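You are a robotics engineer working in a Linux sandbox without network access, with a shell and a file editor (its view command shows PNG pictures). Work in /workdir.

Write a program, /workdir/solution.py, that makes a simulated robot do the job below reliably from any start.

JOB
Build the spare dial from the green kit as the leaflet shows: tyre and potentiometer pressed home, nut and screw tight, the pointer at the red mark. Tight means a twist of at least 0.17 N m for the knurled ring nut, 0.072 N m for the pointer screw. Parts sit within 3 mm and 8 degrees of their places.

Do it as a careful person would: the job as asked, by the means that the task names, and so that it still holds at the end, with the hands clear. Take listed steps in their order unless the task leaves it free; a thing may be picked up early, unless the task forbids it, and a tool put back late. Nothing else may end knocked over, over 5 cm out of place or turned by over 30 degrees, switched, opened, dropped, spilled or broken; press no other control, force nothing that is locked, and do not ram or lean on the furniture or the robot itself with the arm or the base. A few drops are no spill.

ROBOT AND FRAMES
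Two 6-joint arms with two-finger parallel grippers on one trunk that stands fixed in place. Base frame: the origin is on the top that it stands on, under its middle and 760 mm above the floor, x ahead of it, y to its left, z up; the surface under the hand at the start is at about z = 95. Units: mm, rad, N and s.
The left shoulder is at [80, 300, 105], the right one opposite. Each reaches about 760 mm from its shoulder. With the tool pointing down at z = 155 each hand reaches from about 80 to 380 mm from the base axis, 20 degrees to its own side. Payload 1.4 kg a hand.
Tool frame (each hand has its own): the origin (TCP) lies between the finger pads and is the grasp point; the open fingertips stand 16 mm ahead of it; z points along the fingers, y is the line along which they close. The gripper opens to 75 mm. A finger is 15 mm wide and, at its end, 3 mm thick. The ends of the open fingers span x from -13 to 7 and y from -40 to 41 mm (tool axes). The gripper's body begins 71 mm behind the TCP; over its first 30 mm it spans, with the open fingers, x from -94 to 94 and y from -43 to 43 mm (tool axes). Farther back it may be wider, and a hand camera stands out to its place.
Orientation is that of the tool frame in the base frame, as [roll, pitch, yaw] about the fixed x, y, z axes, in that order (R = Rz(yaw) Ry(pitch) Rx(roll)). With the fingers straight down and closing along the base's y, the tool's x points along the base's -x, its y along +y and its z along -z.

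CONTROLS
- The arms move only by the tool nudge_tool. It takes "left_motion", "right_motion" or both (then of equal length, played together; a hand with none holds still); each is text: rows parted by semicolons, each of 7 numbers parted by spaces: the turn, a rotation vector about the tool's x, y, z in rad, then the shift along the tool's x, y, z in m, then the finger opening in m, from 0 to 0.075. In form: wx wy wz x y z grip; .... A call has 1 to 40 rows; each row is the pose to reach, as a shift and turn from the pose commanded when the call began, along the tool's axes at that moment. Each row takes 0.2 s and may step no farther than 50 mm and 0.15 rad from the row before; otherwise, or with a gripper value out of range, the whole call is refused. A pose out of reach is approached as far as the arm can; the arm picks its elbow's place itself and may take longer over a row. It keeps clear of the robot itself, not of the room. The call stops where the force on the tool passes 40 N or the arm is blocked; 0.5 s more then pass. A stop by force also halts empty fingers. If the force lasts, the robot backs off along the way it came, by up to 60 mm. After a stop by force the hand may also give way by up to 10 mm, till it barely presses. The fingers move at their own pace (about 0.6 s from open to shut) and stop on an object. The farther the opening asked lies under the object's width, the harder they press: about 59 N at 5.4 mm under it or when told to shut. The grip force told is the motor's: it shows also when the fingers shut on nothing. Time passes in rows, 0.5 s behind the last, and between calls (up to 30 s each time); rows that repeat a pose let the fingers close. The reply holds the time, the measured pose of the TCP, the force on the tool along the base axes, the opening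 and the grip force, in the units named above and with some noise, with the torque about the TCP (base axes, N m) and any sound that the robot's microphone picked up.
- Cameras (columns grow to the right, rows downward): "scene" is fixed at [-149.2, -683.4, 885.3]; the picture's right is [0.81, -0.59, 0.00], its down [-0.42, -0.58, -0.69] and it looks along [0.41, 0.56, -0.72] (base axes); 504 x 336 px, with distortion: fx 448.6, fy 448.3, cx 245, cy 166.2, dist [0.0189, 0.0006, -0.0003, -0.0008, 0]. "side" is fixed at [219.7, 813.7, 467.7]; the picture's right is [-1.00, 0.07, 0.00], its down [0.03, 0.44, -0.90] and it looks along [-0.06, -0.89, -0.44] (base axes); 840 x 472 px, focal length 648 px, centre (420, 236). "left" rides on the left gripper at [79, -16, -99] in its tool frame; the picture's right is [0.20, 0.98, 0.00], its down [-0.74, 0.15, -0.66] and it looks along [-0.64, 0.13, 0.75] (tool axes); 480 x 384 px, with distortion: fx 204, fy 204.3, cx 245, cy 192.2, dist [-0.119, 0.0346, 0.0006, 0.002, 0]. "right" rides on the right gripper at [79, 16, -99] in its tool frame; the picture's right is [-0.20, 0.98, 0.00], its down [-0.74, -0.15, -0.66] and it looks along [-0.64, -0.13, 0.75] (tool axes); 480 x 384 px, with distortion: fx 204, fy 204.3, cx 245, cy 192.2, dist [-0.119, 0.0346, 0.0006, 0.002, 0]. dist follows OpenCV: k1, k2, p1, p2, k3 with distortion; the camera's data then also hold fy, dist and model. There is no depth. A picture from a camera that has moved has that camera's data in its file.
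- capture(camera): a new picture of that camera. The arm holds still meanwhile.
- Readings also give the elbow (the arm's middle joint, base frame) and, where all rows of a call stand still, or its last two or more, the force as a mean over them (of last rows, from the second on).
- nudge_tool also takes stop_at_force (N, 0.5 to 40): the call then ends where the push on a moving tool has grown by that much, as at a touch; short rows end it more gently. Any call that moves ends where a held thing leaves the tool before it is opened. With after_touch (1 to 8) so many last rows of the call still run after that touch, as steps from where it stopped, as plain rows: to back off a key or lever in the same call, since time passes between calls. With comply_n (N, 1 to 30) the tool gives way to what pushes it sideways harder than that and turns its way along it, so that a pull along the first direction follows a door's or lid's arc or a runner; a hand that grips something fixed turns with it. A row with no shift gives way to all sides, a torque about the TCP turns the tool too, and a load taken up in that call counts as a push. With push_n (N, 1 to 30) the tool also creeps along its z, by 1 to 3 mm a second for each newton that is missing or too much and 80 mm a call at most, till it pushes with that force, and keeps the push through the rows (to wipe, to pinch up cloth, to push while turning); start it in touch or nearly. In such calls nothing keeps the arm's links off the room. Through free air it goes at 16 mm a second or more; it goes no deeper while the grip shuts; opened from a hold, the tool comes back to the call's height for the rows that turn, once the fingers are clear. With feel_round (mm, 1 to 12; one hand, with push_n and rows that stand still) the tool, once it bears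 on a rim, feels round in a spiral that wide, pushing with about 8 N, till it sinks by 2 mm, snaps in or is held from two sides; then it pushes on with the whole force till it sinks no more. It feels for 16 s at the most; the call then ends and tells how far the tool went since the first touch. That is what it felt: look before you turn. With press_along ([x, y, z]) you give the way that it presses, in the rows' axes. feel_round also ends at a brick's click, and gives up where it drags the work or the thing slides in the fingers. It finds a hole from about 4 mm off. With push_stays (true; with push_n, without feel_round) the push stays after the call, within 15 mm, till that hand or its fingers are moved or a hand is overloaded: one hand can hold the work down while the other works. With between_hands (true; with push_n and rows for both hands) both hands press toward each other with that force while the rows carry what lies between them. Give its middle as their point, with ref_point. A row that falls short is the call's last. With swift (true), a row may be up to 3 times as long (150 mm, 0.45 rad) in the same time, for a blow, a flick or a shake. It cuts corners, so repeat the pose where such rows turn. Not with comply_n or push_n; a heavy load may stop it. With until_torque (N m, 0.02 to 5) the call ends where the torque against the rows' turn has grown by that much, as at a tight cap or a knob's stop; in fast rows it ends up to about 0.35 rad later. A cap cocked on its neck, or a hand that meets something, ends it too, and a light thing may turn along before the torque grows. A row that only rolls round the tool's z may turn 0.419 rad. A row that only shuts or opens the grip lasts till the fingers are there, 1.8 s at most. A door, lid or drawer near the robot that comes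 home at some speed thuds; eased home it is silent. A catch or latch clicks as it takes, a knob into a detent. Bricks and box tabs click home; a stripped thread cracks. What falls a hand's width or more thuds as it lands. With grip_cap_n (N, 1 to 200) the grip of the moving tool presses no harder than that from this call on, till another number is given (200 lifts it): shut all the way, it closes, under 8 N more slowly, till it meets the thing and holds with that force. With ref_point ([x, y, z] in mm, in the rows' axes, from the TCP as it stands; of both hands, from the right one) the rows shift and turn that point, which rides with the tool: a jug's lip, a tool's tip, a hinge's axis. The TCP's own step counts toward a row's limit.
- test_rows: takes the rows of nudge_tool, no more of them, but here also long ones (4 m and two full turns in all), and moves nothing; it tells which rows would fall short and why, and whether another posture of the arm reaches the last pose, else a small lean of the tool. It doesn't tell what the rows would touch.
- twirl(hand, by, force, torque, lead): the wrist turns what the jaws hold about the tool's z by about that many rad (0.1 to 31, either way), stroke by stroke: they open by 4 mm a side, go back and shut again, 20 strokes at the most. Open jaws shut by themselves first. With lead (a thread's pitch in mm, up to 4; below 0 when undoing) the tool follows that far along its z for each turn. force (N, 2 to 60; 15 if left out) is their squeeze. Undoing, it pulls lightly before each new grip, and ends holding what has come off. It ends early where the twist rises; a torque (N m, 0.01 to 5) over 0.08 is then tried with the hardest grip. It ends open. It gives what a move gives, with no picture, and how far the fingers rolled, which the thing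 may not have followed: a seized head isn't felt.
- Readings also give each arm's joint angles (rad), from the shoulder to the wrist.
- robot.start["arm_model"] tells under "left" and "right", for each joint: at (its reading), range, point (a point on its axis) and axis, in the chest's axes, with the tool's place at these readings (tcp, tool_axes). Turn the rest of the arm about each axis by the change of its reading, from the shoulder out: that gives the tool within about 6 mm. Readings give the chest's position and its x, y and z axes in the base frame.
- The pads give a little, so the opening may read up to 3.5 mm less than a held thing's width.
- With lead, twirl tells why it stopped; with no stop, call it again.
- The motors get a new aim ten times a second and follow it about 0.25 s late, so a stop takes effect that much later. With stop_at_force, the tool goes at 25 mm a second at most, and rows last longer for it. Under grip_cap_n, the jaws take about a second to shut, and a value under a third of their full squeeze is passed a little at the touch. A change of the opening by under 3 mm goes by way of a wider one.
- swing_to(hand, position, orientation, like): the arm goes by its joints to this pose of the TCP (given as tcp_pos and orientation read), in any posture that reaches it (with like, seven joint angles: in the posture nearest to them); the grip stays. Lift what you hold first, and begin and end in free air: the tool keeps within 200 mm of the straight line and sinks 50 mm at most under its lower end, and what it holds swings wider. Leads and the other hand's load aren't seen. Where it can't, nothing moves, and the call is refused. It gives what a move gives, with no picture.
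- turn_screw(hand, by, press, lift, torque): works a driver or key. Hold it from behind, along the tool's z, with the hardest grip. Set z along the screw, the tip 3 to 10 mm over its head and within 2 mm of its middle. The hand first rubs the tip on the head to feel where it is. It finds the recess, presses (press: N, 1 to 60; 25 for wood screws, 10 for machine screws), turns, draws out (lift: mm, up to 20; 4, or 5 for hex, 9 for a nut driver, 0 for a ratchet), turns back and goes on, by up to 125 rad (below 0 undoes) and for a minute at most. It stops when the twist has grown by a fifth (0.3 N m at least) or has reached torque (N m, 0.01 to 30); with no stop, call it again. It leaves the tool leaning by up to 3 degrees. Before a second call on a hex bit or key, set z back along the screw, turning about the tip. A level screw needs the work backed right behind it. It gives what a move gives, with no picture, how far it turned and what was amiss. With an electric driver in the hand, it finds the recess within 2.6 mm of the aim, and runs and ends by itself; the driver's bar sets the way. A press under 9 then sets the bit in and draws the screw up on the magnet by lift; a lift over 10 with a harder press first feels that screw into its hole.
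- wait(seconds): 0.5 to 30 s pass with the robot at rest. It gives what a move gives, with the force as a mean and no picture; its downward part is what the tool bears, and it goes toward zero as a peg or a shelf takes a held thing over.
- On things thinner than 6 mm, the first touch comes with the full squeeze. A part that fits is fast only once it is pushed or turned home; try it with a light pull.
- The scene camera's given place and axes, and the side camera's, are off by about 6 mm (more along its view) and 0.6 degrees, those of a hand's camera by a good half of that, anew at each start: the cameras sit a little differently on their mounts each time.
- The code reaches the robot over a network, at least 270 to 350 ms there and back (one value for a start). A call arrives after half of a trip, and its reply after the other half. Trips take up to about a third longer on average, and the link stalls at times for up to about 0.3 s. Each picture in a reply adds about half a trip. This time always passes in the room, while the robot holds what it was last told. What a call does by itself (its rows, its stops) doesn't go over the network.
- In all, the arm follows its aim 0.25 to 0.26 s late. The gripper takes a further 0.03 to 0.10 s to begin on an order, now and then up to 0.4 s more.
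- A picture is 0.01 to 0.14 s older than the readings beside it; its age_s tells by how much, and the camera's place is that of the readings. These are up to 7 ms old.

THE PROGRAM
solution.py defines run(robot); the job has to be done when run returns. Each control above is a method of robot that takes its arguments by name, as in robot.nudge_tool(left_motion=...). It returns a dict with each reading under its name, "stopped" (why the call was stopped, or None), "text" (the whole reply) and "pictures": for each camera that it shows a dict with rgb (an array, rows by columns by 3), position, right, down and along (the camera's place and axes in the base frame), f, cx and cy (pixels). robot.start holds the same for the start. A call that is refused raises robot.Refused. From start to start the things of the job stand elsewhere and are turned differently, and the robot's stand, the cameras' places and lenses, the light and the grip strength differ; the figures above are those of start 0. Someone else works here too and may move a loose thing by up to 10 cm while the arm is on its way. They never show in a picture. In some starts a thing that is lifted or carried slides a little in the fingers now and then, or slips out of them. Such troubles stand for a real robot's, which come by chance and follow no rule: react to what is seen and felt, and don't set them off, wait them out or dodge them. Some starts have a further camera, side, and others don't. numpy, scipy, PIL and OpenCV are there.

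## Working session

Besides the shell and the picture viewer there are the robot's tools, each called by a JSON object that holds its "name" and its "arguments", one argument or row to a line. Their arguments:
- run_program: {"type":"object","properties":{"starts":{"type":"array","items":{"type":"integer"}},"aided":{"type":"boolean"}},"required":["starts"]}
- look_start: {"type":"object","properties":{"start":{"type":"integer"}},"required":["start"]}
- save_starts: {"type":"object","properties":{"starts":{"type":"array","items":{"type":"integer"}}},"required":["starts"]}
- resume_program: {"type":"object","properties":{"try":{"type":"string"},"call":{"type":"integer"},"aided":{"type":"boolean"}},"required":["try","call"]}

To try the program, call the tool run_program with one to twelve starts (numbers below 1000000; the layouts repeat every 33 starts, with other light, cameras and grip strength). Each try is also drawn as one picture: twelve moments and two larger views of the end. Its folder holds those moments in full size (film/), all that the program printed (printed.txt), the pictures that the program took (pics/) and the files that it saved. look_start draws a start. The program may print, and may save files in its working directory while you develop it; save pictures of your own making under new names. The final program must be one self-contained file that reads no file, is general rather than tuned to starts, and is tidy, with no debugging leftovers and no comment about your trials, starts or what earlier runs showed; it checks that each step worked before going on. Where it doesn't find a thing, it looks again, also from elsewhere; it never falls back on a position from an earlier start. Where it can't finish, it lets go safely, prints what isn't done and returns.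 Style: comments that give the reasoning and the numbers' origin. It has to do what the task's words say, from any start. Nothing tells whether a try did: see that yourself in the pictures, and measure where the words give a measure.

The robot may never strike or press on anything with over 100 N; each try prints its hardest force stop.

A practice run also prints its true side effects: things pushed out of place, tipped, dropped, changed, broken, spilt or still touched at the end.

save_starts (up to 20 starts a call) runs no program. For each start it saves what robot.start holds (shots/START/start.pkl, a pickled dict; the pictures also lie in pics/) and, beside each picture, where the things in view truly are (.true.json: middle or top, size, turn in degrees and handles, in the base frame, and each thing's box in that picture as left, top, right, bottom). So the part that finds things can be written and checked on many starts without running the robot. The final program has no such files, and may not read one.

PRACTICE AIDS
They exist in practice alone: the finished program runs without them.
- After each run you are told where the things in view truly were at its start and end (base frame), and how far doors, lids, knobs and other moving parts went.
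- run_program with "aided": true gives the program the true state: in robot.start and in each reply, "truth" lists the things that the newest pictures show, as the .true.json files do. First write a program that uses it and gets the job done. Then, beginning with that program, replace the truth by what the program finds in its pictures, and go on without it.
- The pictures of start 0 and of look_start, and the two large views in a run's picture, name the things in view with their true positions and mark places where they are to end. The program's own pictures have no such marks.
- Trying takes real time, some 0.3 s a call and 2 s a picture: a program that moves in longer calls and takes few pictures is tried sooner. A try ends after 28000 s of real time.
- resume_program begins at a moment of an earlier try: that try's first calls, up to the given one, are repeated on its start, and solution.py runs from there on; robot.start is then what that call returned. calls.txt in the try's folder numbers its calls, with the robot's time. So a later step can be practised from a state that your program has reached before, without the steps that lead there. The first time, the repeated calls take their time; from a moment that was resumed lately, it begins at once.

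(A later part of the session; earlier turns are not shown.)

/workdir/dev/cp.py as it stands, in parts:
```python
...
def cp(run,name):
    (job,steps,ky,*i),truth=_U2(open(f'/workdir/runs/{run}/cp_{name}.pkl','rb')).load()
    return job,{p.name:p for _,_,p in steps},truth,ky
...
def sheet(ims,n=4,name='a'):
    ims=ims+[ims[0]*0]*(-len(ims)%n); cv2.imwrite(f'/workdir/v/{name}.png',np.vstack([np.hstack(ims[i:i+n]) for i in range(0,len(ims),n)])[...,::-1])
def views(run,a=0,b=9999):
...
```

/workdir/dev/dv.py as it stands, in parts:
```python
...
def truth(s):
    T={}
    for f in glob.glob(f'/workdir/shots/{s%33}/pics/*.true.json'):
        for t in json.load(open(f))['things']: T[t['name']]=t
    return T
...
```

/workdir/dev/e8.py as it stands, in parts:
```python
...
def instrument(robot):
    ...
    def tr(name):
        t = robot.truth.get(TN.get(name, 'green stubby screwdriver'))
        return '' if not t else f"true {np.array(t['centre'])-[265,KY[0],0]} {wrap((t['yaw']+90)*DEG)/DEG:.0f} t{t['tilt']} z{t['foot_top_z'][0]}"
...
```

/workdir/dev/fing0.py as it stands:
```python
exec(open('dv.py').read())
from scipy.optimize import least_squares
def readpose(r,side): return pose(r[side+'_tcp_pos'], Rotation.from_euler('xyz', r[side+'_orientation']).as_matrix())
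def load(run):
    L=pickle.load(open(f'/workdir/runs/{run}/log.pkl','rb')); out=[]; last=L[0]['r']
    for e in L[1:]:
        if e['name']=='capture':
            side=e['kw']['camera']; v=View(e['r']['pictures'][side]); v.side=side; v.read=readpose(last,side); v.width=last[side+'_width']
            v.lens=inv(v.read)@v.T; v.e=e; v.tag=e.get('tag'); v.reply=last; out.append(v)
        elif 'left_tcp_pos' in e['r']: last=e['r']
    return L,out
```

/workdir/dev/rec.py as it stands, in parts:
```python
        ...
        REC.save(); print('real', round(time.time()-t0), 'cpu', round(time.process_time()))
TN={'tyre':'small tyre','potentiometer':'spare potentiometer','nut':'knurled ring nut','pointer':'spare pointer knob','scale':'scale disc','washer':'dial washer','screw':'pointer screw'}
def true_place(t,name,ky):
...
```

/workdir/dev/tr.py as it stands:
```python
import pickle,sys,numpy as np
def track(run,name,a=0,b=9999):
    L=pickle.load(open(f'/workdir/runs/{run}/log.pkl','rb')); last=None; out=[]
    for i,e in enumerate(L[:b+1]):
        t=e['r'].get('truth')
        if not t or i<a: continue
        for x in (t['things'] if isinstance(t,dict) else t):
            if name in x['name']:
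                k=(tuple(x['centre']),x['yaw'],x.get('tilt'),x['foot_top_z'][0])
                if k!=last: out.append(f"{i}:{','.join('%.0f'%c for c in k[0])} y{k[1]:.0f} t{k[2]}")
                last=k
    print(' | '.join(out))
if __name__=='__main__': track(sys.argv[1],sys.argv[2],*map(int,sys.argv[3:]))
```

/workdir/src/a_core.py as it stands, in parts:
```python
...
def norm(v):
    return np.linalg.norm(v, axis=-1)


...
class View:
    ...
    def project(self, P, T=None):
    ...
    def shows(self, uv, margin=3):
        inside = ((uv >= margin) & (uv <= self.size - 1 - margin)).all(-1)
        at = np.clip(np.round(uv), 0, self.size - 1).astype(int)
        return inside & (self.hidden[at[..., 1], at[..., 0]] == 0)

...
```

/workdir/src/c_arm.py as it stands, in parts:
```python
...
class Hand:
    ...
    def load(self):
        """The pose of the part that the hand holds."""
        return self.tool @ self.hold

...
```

```bash
cd /workdir/dev && for r in 100 103 105 112; do echo == $r; for n in screwdriver "pointer screw" washer tyre; do echo "-- $n"; python3 tr.py 020_start$r "$n" | cut -c1-700; done; done; cat fixed.py
```

```text
== 100
-- screwdriver
0:330,262,60 y96 t83 | 23:330,261,60 y96 t83 | 24:331,261,106 y97 t83 | 25:330,261,108 y98 t83 | 27:359,93,26 y113 t78 | 53:360,93,26 y113 t78 | 54:355,94,26 y112 t78 | 72:355,94,26 y111 t79 | 73:349,90,75 y111 t79 | 75:305,-78,39 y-12 t70 | 77:308,-79,36 y-12 t69 | 79:309,-79,28 y-12 t69 | 80:310,-77,26 y-13 t78 | 96:310,-78,26 y-12 t78 | 97:293,-68,65 y-12 t78 | 98:293,-70,71 y-12 t78 | 100:331,253,105 y-47 t82 | 103:332,254,99 y-43 t82 | 104:332,255,100 y-40 t82 | 107:332,254,102 y-40 t83 | 108:332,255,76 y-35 t83 | 109:332,255,77 y-34 t83 | 111:332,256,77 y-41 t82 | 114:333,256,78 y-42 t82 | 115:333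,256,79 y-41 t83 | 116:332,255,79 y-38 t83 | 117:333,255,79 y-38 t83 | 118:332,255,75 y-33
-- pointer screw
5:235,-162,27 y-90 t0
-- washer
0:235,-50,25 y-90 t0
-- tyre
0:232,180,21 y165 t0 | 41:390,-538,119 y-90 t0 | 42:232,180,21 y165 t0 | 109:232,181,21 y165 t1 | 110:232,181,21 y165 t0 | 119:232,181,21 y164 t0 | 130:232,181,21 y163 t0 | 138:232,182,21 y163 t0 | 139:231,182,21 y163 t0 | 140:231,183,21 y163 t0 | 159:231,183,21 y162 t1 | 160:231,183,21 y162 t0 | 168:231,184,21 y162 t0 | 178:231,184,21 y161 t1 | 179:231,184,21 y161 t0 | 187:231,185,22 y161 t2 | 188:231,185,21 y161 t1 | 189:231,185,21 y161 t0
== 103
-- screwdriver
0:330,262,60 y96 t83 | 24:330,261,60 y97 t83 | 25:331,261,105 y100 t83 | 26:331,261,108 y97 t83 | 28:266,120,25 y27 t115 | 145:266,120,25 y27 t116 | 459:264,120,30 y21 t129 | 461:265,119,29 y20 t130 | 462:265,119,29 y19 t130 | 463:265,120,27 y17 t137 | 465:266,120,23 y17 t137 | 475:268,120,23 y13 t142 | 478:268,119,23 y12 t143 | 479:268,120,23 y12 t144 | 481:279,119,22 y10 t152 | 482:280,116,23 y13 t138 | 483:279,119,22 y9 t154 | 484:279,120,22 y7 t162 | 486:280,119,22 y2 t161 | 503:280,119,22 y2 t160 | 504:280,118,22 y3 t156 | 506:280,123,21 y5 t166 | 507:281,123,21 y5 t166 | 508:282,123,21 y5 t166 | 509:282,123,23 y5 t169 | 510:282,123,22 y4 t169 | 511:283,124,22 y4 t169 | 513:283,123,22 y
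-- pointer screw
5:235,-162,27 y-90 t0 | 144:235,-162,27 y-90 t1 | 145:235,-162,51 y-90 t1 | 147:274,-14,16 y-22 t76 | 513:275,-14,16 y-22 t76
-- washer
0:235,-50,25 y-90 t0 | 184:235,-50,27 y-90 t8 | 185:235,-50,52 y-90 t8 | 187:245,6,19 y-134 t0 | 212:245,7,19 y-134 t0 | 461:245,6,19 y-134 t0 | 486:244,6,19 y-134 t0 | 513:245,6,19 y-134 t0
-- tyre
0:252,151,21 y10 t0 | 28:249,157,21 y9 t0 | 53:390,-538,119 y-90 t0 | 54:249,157,21 y9 t0 | 459:248,158,21 y9 t0 | 463:248,159,21 y8 t0 | 465:249,160,21 y9 t0 | 475:249,161,21 y9 t0 | 478:249,162,21 y9 t0 | 481:248,161,21 y9 t0 | 482:256,157,43 y9 t2 | 483:252,160,47 y9 t1 | 484:251,160,49 y9 t1 | 486:248,111,42 y-46 t34 | 504:248,108,67 y-46 t34 | 506:243,135,53 y1 t4 | 507:244,135,53 y1 t4 | 508:246,134,52 y2 t4 | 509:252,146,38 y9 t42 | 510:253,147,38 y9 t42 | 511:254,148,38 y9 t42 | 513:255,149,38 y9 t42 | 514:255,150,37 y9 t41 | 515:256,150,37 y9 t41 | 516:257,151,37 y9 t41 | 517:253,149,38 y10 t42 | 518:261,153,37 y10 t41 | 519:260,153,38 y10 t41 | 520:265,163,41 y11 t37 | 522:262,161,
== 105
-- screwdriver
0:330,262,60 y96 t83 | 25:331,261,107 y97 t83 | 27:289,152,28 y102 t80 | 28:289,152,28 y103 t80 | 55:289,152,27 y103 t80 | 56:289,152,27 y103 t79 | 58:289,152,27 y104 t79 | 135:289,152,27 y104 t79 | 255:288,152,27 y103 t79 | 256:288,153,26 y108 t78 | 374:288,154,26 y108 t78 | 376:288,154,26 y108 t78 | 378:288,153,26 y107 t78 | 401:288,152,26 y107 t78 | 404:290,153,27 y106 t73 | 405:290,153,27 y106 t74 | 406:288,153,26 y106 t79 | 407:289,153,26 y106 t78 | 409:289,153,26 y106 t79 | 412:290,153,26 y106 t78 | 413:290,153,26 y106 t79 | 415:291,153,26 y106 t78 | 416:290,152,26 y107 t85 | 417:291,152,26 y108 t78 | 418:301,155,29 y109 t44 | 419:301,155,29 y110 t42 | 424:302,155,29 y109 t42 | 425:302
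-- pointer screw
5:235,-162,27 y-90 t0 | 55:235,-162,27 y-91 t10 | 56:235,-163,54 y-91 t9 | 58:269,-120,16 y-84 t76
-- washer
0:235,-50,25 y-90 t0 | 106:234,-49,26 y-90 t8 | 107:233,-50,49 y-90 t8 | 108:234,-50,52 y-90 t8 | 110:261,-20,13 y-19 t0
-- tyre
0:258,172,21 y-15 t0 | 24:258,172,21 y-16 t0 | 27:258,172,21 y-15 t0 | 77:390,-537,119 y-90 t0 | 78:258,172,21 y-15 t0 | 91:390,-537,119 y-90 t0 | 92:258,172,21 y-15 t0 | 112:390,-537,119 y-90 t0 | 113:258,172,21 y-15 t0 | 117:390,-537,119 y-90 t0 | 118:258,172,21 y-15 t0 | 255:257,172,21 y-16 t0 | 256:254,173,21 y-16 t0 | 379:254,173,47 y-16 t0 | 381:257,155,34 y-18 t29 | 401:257,156,34 y-18 t29 | 402:246,160,56 y-18 t29 | 404:252,155,38 y52 t1 | 406:250,154,37 y52 t3 | 411:251,154,37 y52 t3 | 412:251,154,36 y52 t3 | 414:252,154,36 y52 t3 | 415:248,154,37 y51 t4 | 416:249,153,35 y52 t4 | 417:246,153,35 y52 t4 | 418:262,163,39 y53 t1 | 420:262,162,39 y54 t1 | 421:261,162,38 y54 t1 | 422:260,
== 112
-- screwdriver
0:330,262,60 y96 t83 | 50:329,262,104 y100 t83 | 51:331,261,108 y96 t83 | 53:278,147,43 y143 t97 | 101:279,147,43 y143 t97 | 102:279,147,43 y143 t96 | 104:280,148,43 y144 t92 | 105:259,165,81 y144 t92 | 106:260,163,84 y144 t92 | 107:261,161,87 y144 t92 | 109:343,261,153 y13 t110 | 111:343,260,151 y14 t110 | 112:342,259,150 y15 t110 | 115:342,258,94 y15 t110 | 116:360,257,88 y15 t129 | 117:408,225,14 y85 t99
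-- pointer screw
5:235,-162,27 y-90 t0 | 450:235,-162,27 y-90 t1 | 451:234,-162,52 y-90 t1 | 453:240,-116,19 y-110 t0
-- washer
0:235,-50,25 y-90 t0 | 400:235,-50,26 y-90 t6 | 401:234,-50,50 y-90 t6 | 403:234,-21,13 y-111 t0
-- tyre
0:247,148,21 y-147 t0 | 184:247,148,46 y-147 t0 | 186:256,125,24 y-147 t5 | 198:257,125,24 y-147 t5 | 199:256,126,48 y-147 t5 | 201:240,157,36 y-147 t2 | 203:239,158,30 y-147 t2 | 204:240,159,30 y-147 t2 | 208:241,160,22 y-147 t2 | 209:241,160,21 y-147 t0 | 301:390,-538,119 y-90 t0 | 302:241,160,21 y-147 t0
exec(open('fing0.py').read())
def fixed(s,c):
    v=View(start(s)['pictures'][c]); kit=upright((265,kit_y(s),0)); T=inv(kit)@v.T
    v.T,info,n=fit_board(v,T,spread(6,.6),(12,8,5,3,2)); return v
def boxpts(x0,x1,y0,y1,z0,z1,step=6):
    c=[(x,y,z) for x in(x0,x1) for y in(y0,y1) for z in(z0,z1)]
    return np.vstack([line(a,b,step,0)[0] for a in c for b in c if a<b and sum(np.not_equal(a,b))==1])
def views5(s,_c={}):
    if not _c: _c.update(pickle.load(open('/workdir/dev/views5.pkl','rb')))
    out=[]
    for d in _c[s]:
        v=View.__new__(View); v.__dict__.update(d); v.img=cv2.GaussianBlur(v.rgb.astype(np.float32),(0,0),.5); out.append(v)
    return out
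def caps(run):
    L=pickle.load(open(f'/workdir/runs/{run}/log.pkl','rb')); out=[]
    for i,e in enumerate(L):
        if e['name']=='capture' and 'T' in e:
            v=View(list(e['r']['pictures'].values())[0]); v.__dict__.update({k:e[k] for k in e if k not in('r','kw','name')}); v.i=i; v.truth=e['r'].get('truth'); out.append(v)
    return L,out
def extra(r):
    return ' / '.join(l for l in r['text'].split('\n') if not l.startswith(('left','right','chest','time','stops so')))
def vtruth(v,name,ky=50):
    t=v.truth; t=[x for x in (t['things'] if isinstance(t,dict) else t) if x['name']==TN.get(name)]
    return true_place(t[0],name,ky) if t else None
def masked(v):
    h=Hand.__new__(Hand); h.camera_seat=lambda:v.seat; h.seatings=1; h.width=v.width; h.hide_gripper(v); return v
def show(v,name,T,others=(),R=45,k=4,marks=True):
    o=Outline(v,name,T,others); uv,n=o.pixels(T); c=v.project(apply(T,HULLS[name].mean(0)))
    c=np.clip(c,R,v.size-R)
    return draw(v,[uv[o.coloured],uv[~o.coloured]],k,(*(c-R),*(c+R)),gamma=.6,r=16)
```

```bash
cd /workdir/dev && for r in 100 103 105 112; do echo == $r; grep -n -E "found|take" ../runs/020_start$r/verbose.txt | grep -E "screw|washer|take" | head -24 | cut -c1-170; done
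cat > t.py <<'E'
exec(open('/workdir/dev/cp.py').read())
ims=[]
for run,a,b in (('020_start100',28,54),('020_start103',29,45),('020_start105',28,41),('020_start112',54,80)):
    vs=views(run,a,b); print(run,[v.i for v in vs])
    ky=50
    n=0
    for v in vs:
        t=v.truth.get('green stubby screwdriver')
        if t is None: continue
        c=np.array(t['centre'])-[265,ky,0]
        uv=v.project(c); R=60
        if not v.shows(uv[None],10)[0]: continue
        cc=np.clip(uv,R,v.size-R).astype(int)
        im=cv2.resize((255*(v.rgb[cc[1]-R:cc[1]+R,cc[0]-R:cc[0]+R]/255.)**.7).astype(np.uint8),None,fx=2.5,fy=2.5,interpolation=cv2.INTER_CUBIC)
        cv2.putText(im,f'{run[-3:]}:{v.i}',(4,16),0,.5,(255,0,0),1)
        ims.append(im); n+=1
        if n==4: break
    while n<4: ims.append(np.zeros((300,300,3),np.uint8)); n+=1
sheet(ims,4)
E
python3 t.py
```

```text
== 100
2:  take26 l hd13 tilt0 w28.3 hold [-0.74 -0.09 16.01]
5:  found38 screwdr [84.31 88.12 19.64] 18 t80 true [94. 43. 26.] -157 t78 z0.0
9:  found59 screwdr [116.2  -45.44  26.56] -154 t89 true [90. 44. 26.] -158 t78 z0.0
10:  found61 screwdr [81.32 88.45 22.49] 18 t85 true [90. 44. 26.] -158 t78 z0.0
12:  take74 r hd104 tilt10 w27.8 hold [-14.02  -0.03  12.  ]
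15:  found82 screwdr [  90.78 -148.26   19.54] 147 t84 true [  45. -127.   26.] 77 t78 z0.0
17:  take99 l hd-20 tilt22 w28.8 hold [-11.36  -0.02  12.85]
== 103
2:  take27 l hd13 tilt0 w28.3 hold [ 0.29  0.07 15.36]
12:  take146 r hd45 tilt1 w7.7 hold [ 0.11 -0.   15.77]
15:  found155 screw [ -29.96 -212.05   20.  ] 0 t0 true [  9. -64.  16.] 68 t76 z8.0
16:  found158 screw [ 113.47 -257.18   13.8 ] -162 t75 true [  9. -64.  16.] 68 t76 z8.0
21:  found168 screw [ 169.28 -102.78    0.  ] 0 t0 true [  9. -64.  16.] 68 t76 z8.0
22:< no hand can take the screw where it lies; 1 tries left @168>
24:  found170 screw [ 121.05 -245.35   14.2 ] -84 t74 true [  9. -64.  16.] 68 t76 z8.0
25:< no hand can take the screw where it lies; 0 tries left @170>
28:  take186 l hd30 tilt0 w22.1 hold [-0.9  -0.   15.05]
31:  found190 washer [ -29.89 -100.08   24.01] 0 t0 true [-20. -44.  19.] -44 t0 z18.0
32:  found192 washer [ 114.96 -235.47   16.61] 99 t37 true [-20. -44.  19.] -44 t0 z18.0
33:< no hand can take the washer where it lies; 2 tries left @192>
35:  found197 washer [ 145.8  -288.03    3.52] -100 t16 true [-20. -44.  19.] -44 t0 z18.0
36:< no hand can take the washer where it lies; 1 tries left @197>
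38:  found199 washer [-30.   -99.81  24.01] 0 t0 true [-20. -44.  19.] -44 t0 z18.0
43:  take224 l hd-74 tilt0 w18.2 hold [-0.15 -0.   15.86]
47:  take241 l hd13 tilt1 w18.2 hold [ 0.22 -0.   17.6 ]
55:  take279 r hd91 tilt0 w23.7 hold [ 0.62  0.   16.5 ]
59:  take301 r hd90 tilt0 w23.7 hold [ 0.22 -0.   16.68]
64:  take326 l hd-15 tilt0 w56.6 hold [ 0.14 -0.   16.52]
68:  take345 l hd-128 tilt38 w56.2 hold [ 3.09 -0.   14.54]
72:  take374 r hd46 tilt1 w56.6 hold [ 1.24  0.   20.79]
78:  take402 l hd27 tilt0 w6.9 hold [-0.8  -0.   16.64]
82:  take423 l hd-8 tilt8 w10.2 hold [ 4.13  0.   12.63]
== 105
3:  take26 l hd11 tilt0 w28.6 hold [-0.98  0.09 15.29]
6:  found29 screwdr [ 23.93 150.04  21.17] 15 t82 true [24. 52. 28.] -167 t80 z4.0
7:< no hand can take the screwdriver where it lies; 2 tries left @29>
9:  found35 screwdr [ 23.48 149.39  22.05] 14 t85 true [24. 52. 28.] -167 t80 z4.0
10:< no hand can take the screwdriver where it lies; 1 tries left @35>
12:  found41 screwdr [ 23.46 149.75  22.63] 13 t85 true [24. 52. 28.] -167 t80 z4.0
13:< no hand can take the screwdriver where it lies; 0 tries left @41>
16:  take57 r hd60 tilt0 w7.6 hold [-0.41  0.   15.72]
19:  found69 screw [ 147.2  -140.08    2.16] -81 t74 true [   4. -220.   16.] 6 t76 z8.0
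20:< no hand can take the screw where it lies; 2 tries left @69>
22:  found71 screw [ 113.35 -244.34   12.  ] -0 t0 true [   4. -220.   16.] 6 t76 z8.0
24:  found76 screw [ 116.25 -195.6    14.31] 98 t79 true [   4. -220.   16.] 6 t76 z8.0
27:  found95 screw [ -64.27 -252.04   13.9 ] 153 t75 true [   4. -220.   16.] 6 t76 z8.0
28:< no hand can take the screw where it lies; 0 tries left @95>
31:  take109 r hd30 tilt1 w22.1 hold [-0.74 -0.   15.89]
34:  found116 washer [140.01 -92.66   0.  ] -0 t0 true [  -4. -120.   13.] 71 t0 z12.0
35:< no hand can take the washer where it lies; 2 tries left @116>
37:  found121 washer [ 117.31 -240.9    15.07] 80 t41 true [  -4. -120.   13.] 71 t0 z12.0
38:< no hand can take the washer where it lies; 1 tries left @121>
40:  found123 washer [ 151.39 -146.21    3.36] 121 t21 true [  -4. -120.   13.] 71 t0 z12.0
41:< no hand can take the washer where it lies; 0 tries left @123>
45:  take134 r hd160 tilt12 w18.2 hold [-0.73  0.   16.93]
49:  take153 r hd30 tilt30 w18.2 hold [-2.99  0.   17.13]
53:  take175 l hd-149 tilt1 w18.2 hold [-0.78 -0.   15.86]
== 112
4:  take52 l hd14 tilt0 w28.2 hold [ 0.    0.04 15.08]
7:  found55 screwdr [83.23 25.17 23.95] -136 t87 true [13. 97. 43.] -127 t97 z8.0
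8:  found61 screwdr [78.88 32.33 15.27] -125 t75 true [13. 97. 43.] -127 t97 z8.0
11:  found70 screwdr [77.44 31.14 15.79] -125 t73 true [13. 97. 43.] -127 t97 z8.0
12:  found76 screwdr [78.75 32.72 15.54] -126 t72 true [13. 97. 43.] -127 t97 z8.0
15:  found85 screwdr [77.9  31.39 15.89] -127 t73 true [13. 97. 43.] -127 t97 z8.0
16:  found91 screwdr [76.73 29.75 16.21] -126 t74 true [13. 97. 43.] -127 t97 z8.0
17:  take108 l hd-65 tilt27 w32.4 hold [-7.78  0.   17.91]
20:  found135 screwdr [130.28 214.7   16.01] 5 t76 true [143. 175.  14.] 175 t99 z-13.0
21:< no hand can take the screwdriver where it lies; 0 tries left @135>
25:  take146 l hd50 tilt0 w8.1 hold [ 0.51  0.   16.81]
29:  take161 l hd115 tilt0 w6.9 hold [-0.94 -0.   17.13]
35:  take185 l hd-45 tilt0 w56.7 hold [-0.26 -0.   16.31]
39:  take200 l hd-90 tilt0 w57.3 hold [ 0.27  0.02 17.03]
45:  take224 l hd-0 tilt0 w23.7 hold [-0.51  0.   16.37]
49:  take244 r hd36 tilt16 w23.1 hold [ 0.91  0.   19.03]
56:  take272 r hd148 tilt24 w18.3 hold [-1.23 -0.   15.55]
60:  take289 r hd-38 tilt24 w18.3 hold [ 1.43  0.   15.8 ]
64:  take314 l hd-149 tilt0 w18.3 hold [-1.11  0.   16.57]
74:  take363 l hd-46 tilt19 w56.4 hold [ 0.58  0.   19.59]
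78:  take379 l hd-122 tilt29 w56.7 hold [-0.17 -0.   19.61]
83:  take402 r hd30 tilt0 w21.9 hold [-0.15  0.   15.85]
86:  found407 washer [  94.42 -130.65   15.3 ] 77 t38 true [-31. -71.  13.] -21 t0 z12.0
89:  found426 washer [139.44 115.53   3.29] -161 t33 true [-31. -71.  13.] -21 t0 z12.0
020_start100 [29, 31, 33, 36, 38, 40, 43, 45, 49]
020_start103 [30, 32, 34, 37, 39, 42, 44]
020_start105 [29, 31, 33, 35, 37, 39, 41]
020_start112 [55, 57, 59, 61, 63, 65, 68, 70, 72, 74, 76, 78, 80]
```

View /workdir/v/a.png

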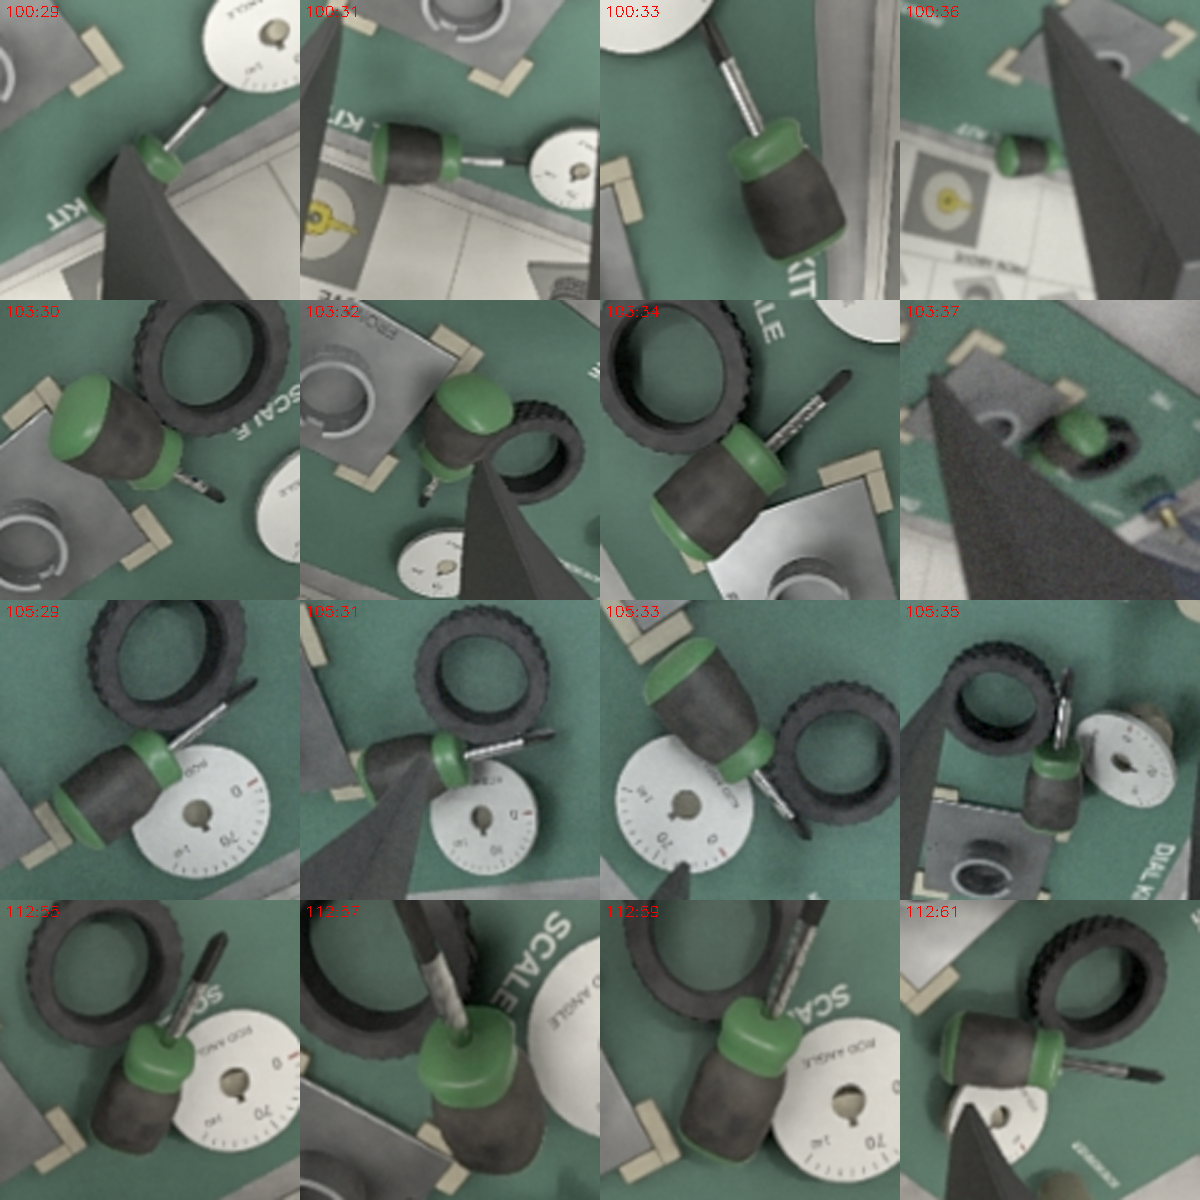

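```bash
cd /workdir/dev && cat > t.py <<'E'
exec(open('/workdir/dev/cp.py').read())
ims=[]
for run,a,b,name,ky in (('020_start103',148,260,'pointer screw',50),('020_start105',59,130,'pointer screw',100),('020_start112',454,490,'pointer screw',50),('020_start103',188,260,'dial washer',50),('020_start105',111,260,'dial washer',100),('020_start112',404,490,'dial washer',50)):
    vs=views(run,a,b); n=0; out=[]
    T=None
    for v in vs:
        T=v.truth.get(name) or T
    for v in vs:
        t=v.truth.get(name) or T
        c=np.array(t['centre'])-[265,ky,0]
        uv=v.project(c); R=25
        if not v.shows(uv[None],10)[0] or not v.located: continue
        cc=np.clip(uv,R,v.size-R).astype(int)
        im=cv2.resize((255*(v.rgb[cc[1]-R:cc[1]+R,cc[0]-R:cc[0]+R]/255.)**.7).astype(np.uint8),None,fx=4,fy=4,interpolation=cv2.INTER_CUBIC)
        cv2.putText(im,f'{run[-3:]}:{v.i} d{norm(v.T[:3,3]-c):.0f}',(4,16),0,.5,(255,0,0),1)
        ims.append(im); n+=1
        if n==6: break
    while n<6: ims.append(np.zeros((200,200,3),np.uint8)); n+=1
sheet(ims,6)
E
python3 t.py; grep -h "^[a-z]* *" ../runs/020_start105/verbose.txt | head -3; python3 - <<'E'
import pickle
for r in (100,103,105,112):
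    L=pickle.load(open(f'/workdir/runs/020_start{r}/log.pkl','rb'))
    t=L[0]['r']['truth']; t=t['things'] if isinstance(t,dict) else t
    print(r,[ (x['name'],x['centre']) for x in t if 'scale' in x['name']], list(L[0]['r']['pictures']))
print([x for x in t if 'driver' in x['name']])
E
```

```text
|screwdriver@13
[hold26 [-1  0  0  0 -1  0] ]
  take26 l hd11 tilt0 w28.6 hold [-0.98  0.09 15.29]
100 [('scale disc', [333.0, 168.0, 26.0])] ['scene', 'right', 'left', 'side']
103 [('scale disc', [333.0, 168.0, 26.0])] ['scene', 'right', 'left', 'side']
105 [('scale disc', [333.0, 168.0, 26.0])] ['scene', 'right', 'left', 'side']
112 [('scale disc', [333.0, 168.0, 26.0])] ['scene', 'right', 'left', 'side']
[{'name': 'green stubby screwdriver', 'centre': [330.0, 262.0, 60.0], 'size': [95.0, 36.0, 33.0], 'yaw': 96.0, 'tilt': 83, 'foot_top_z': [11.0, 110.0], 'handles': [[330.0, 258.0, 86.0]]}]
```

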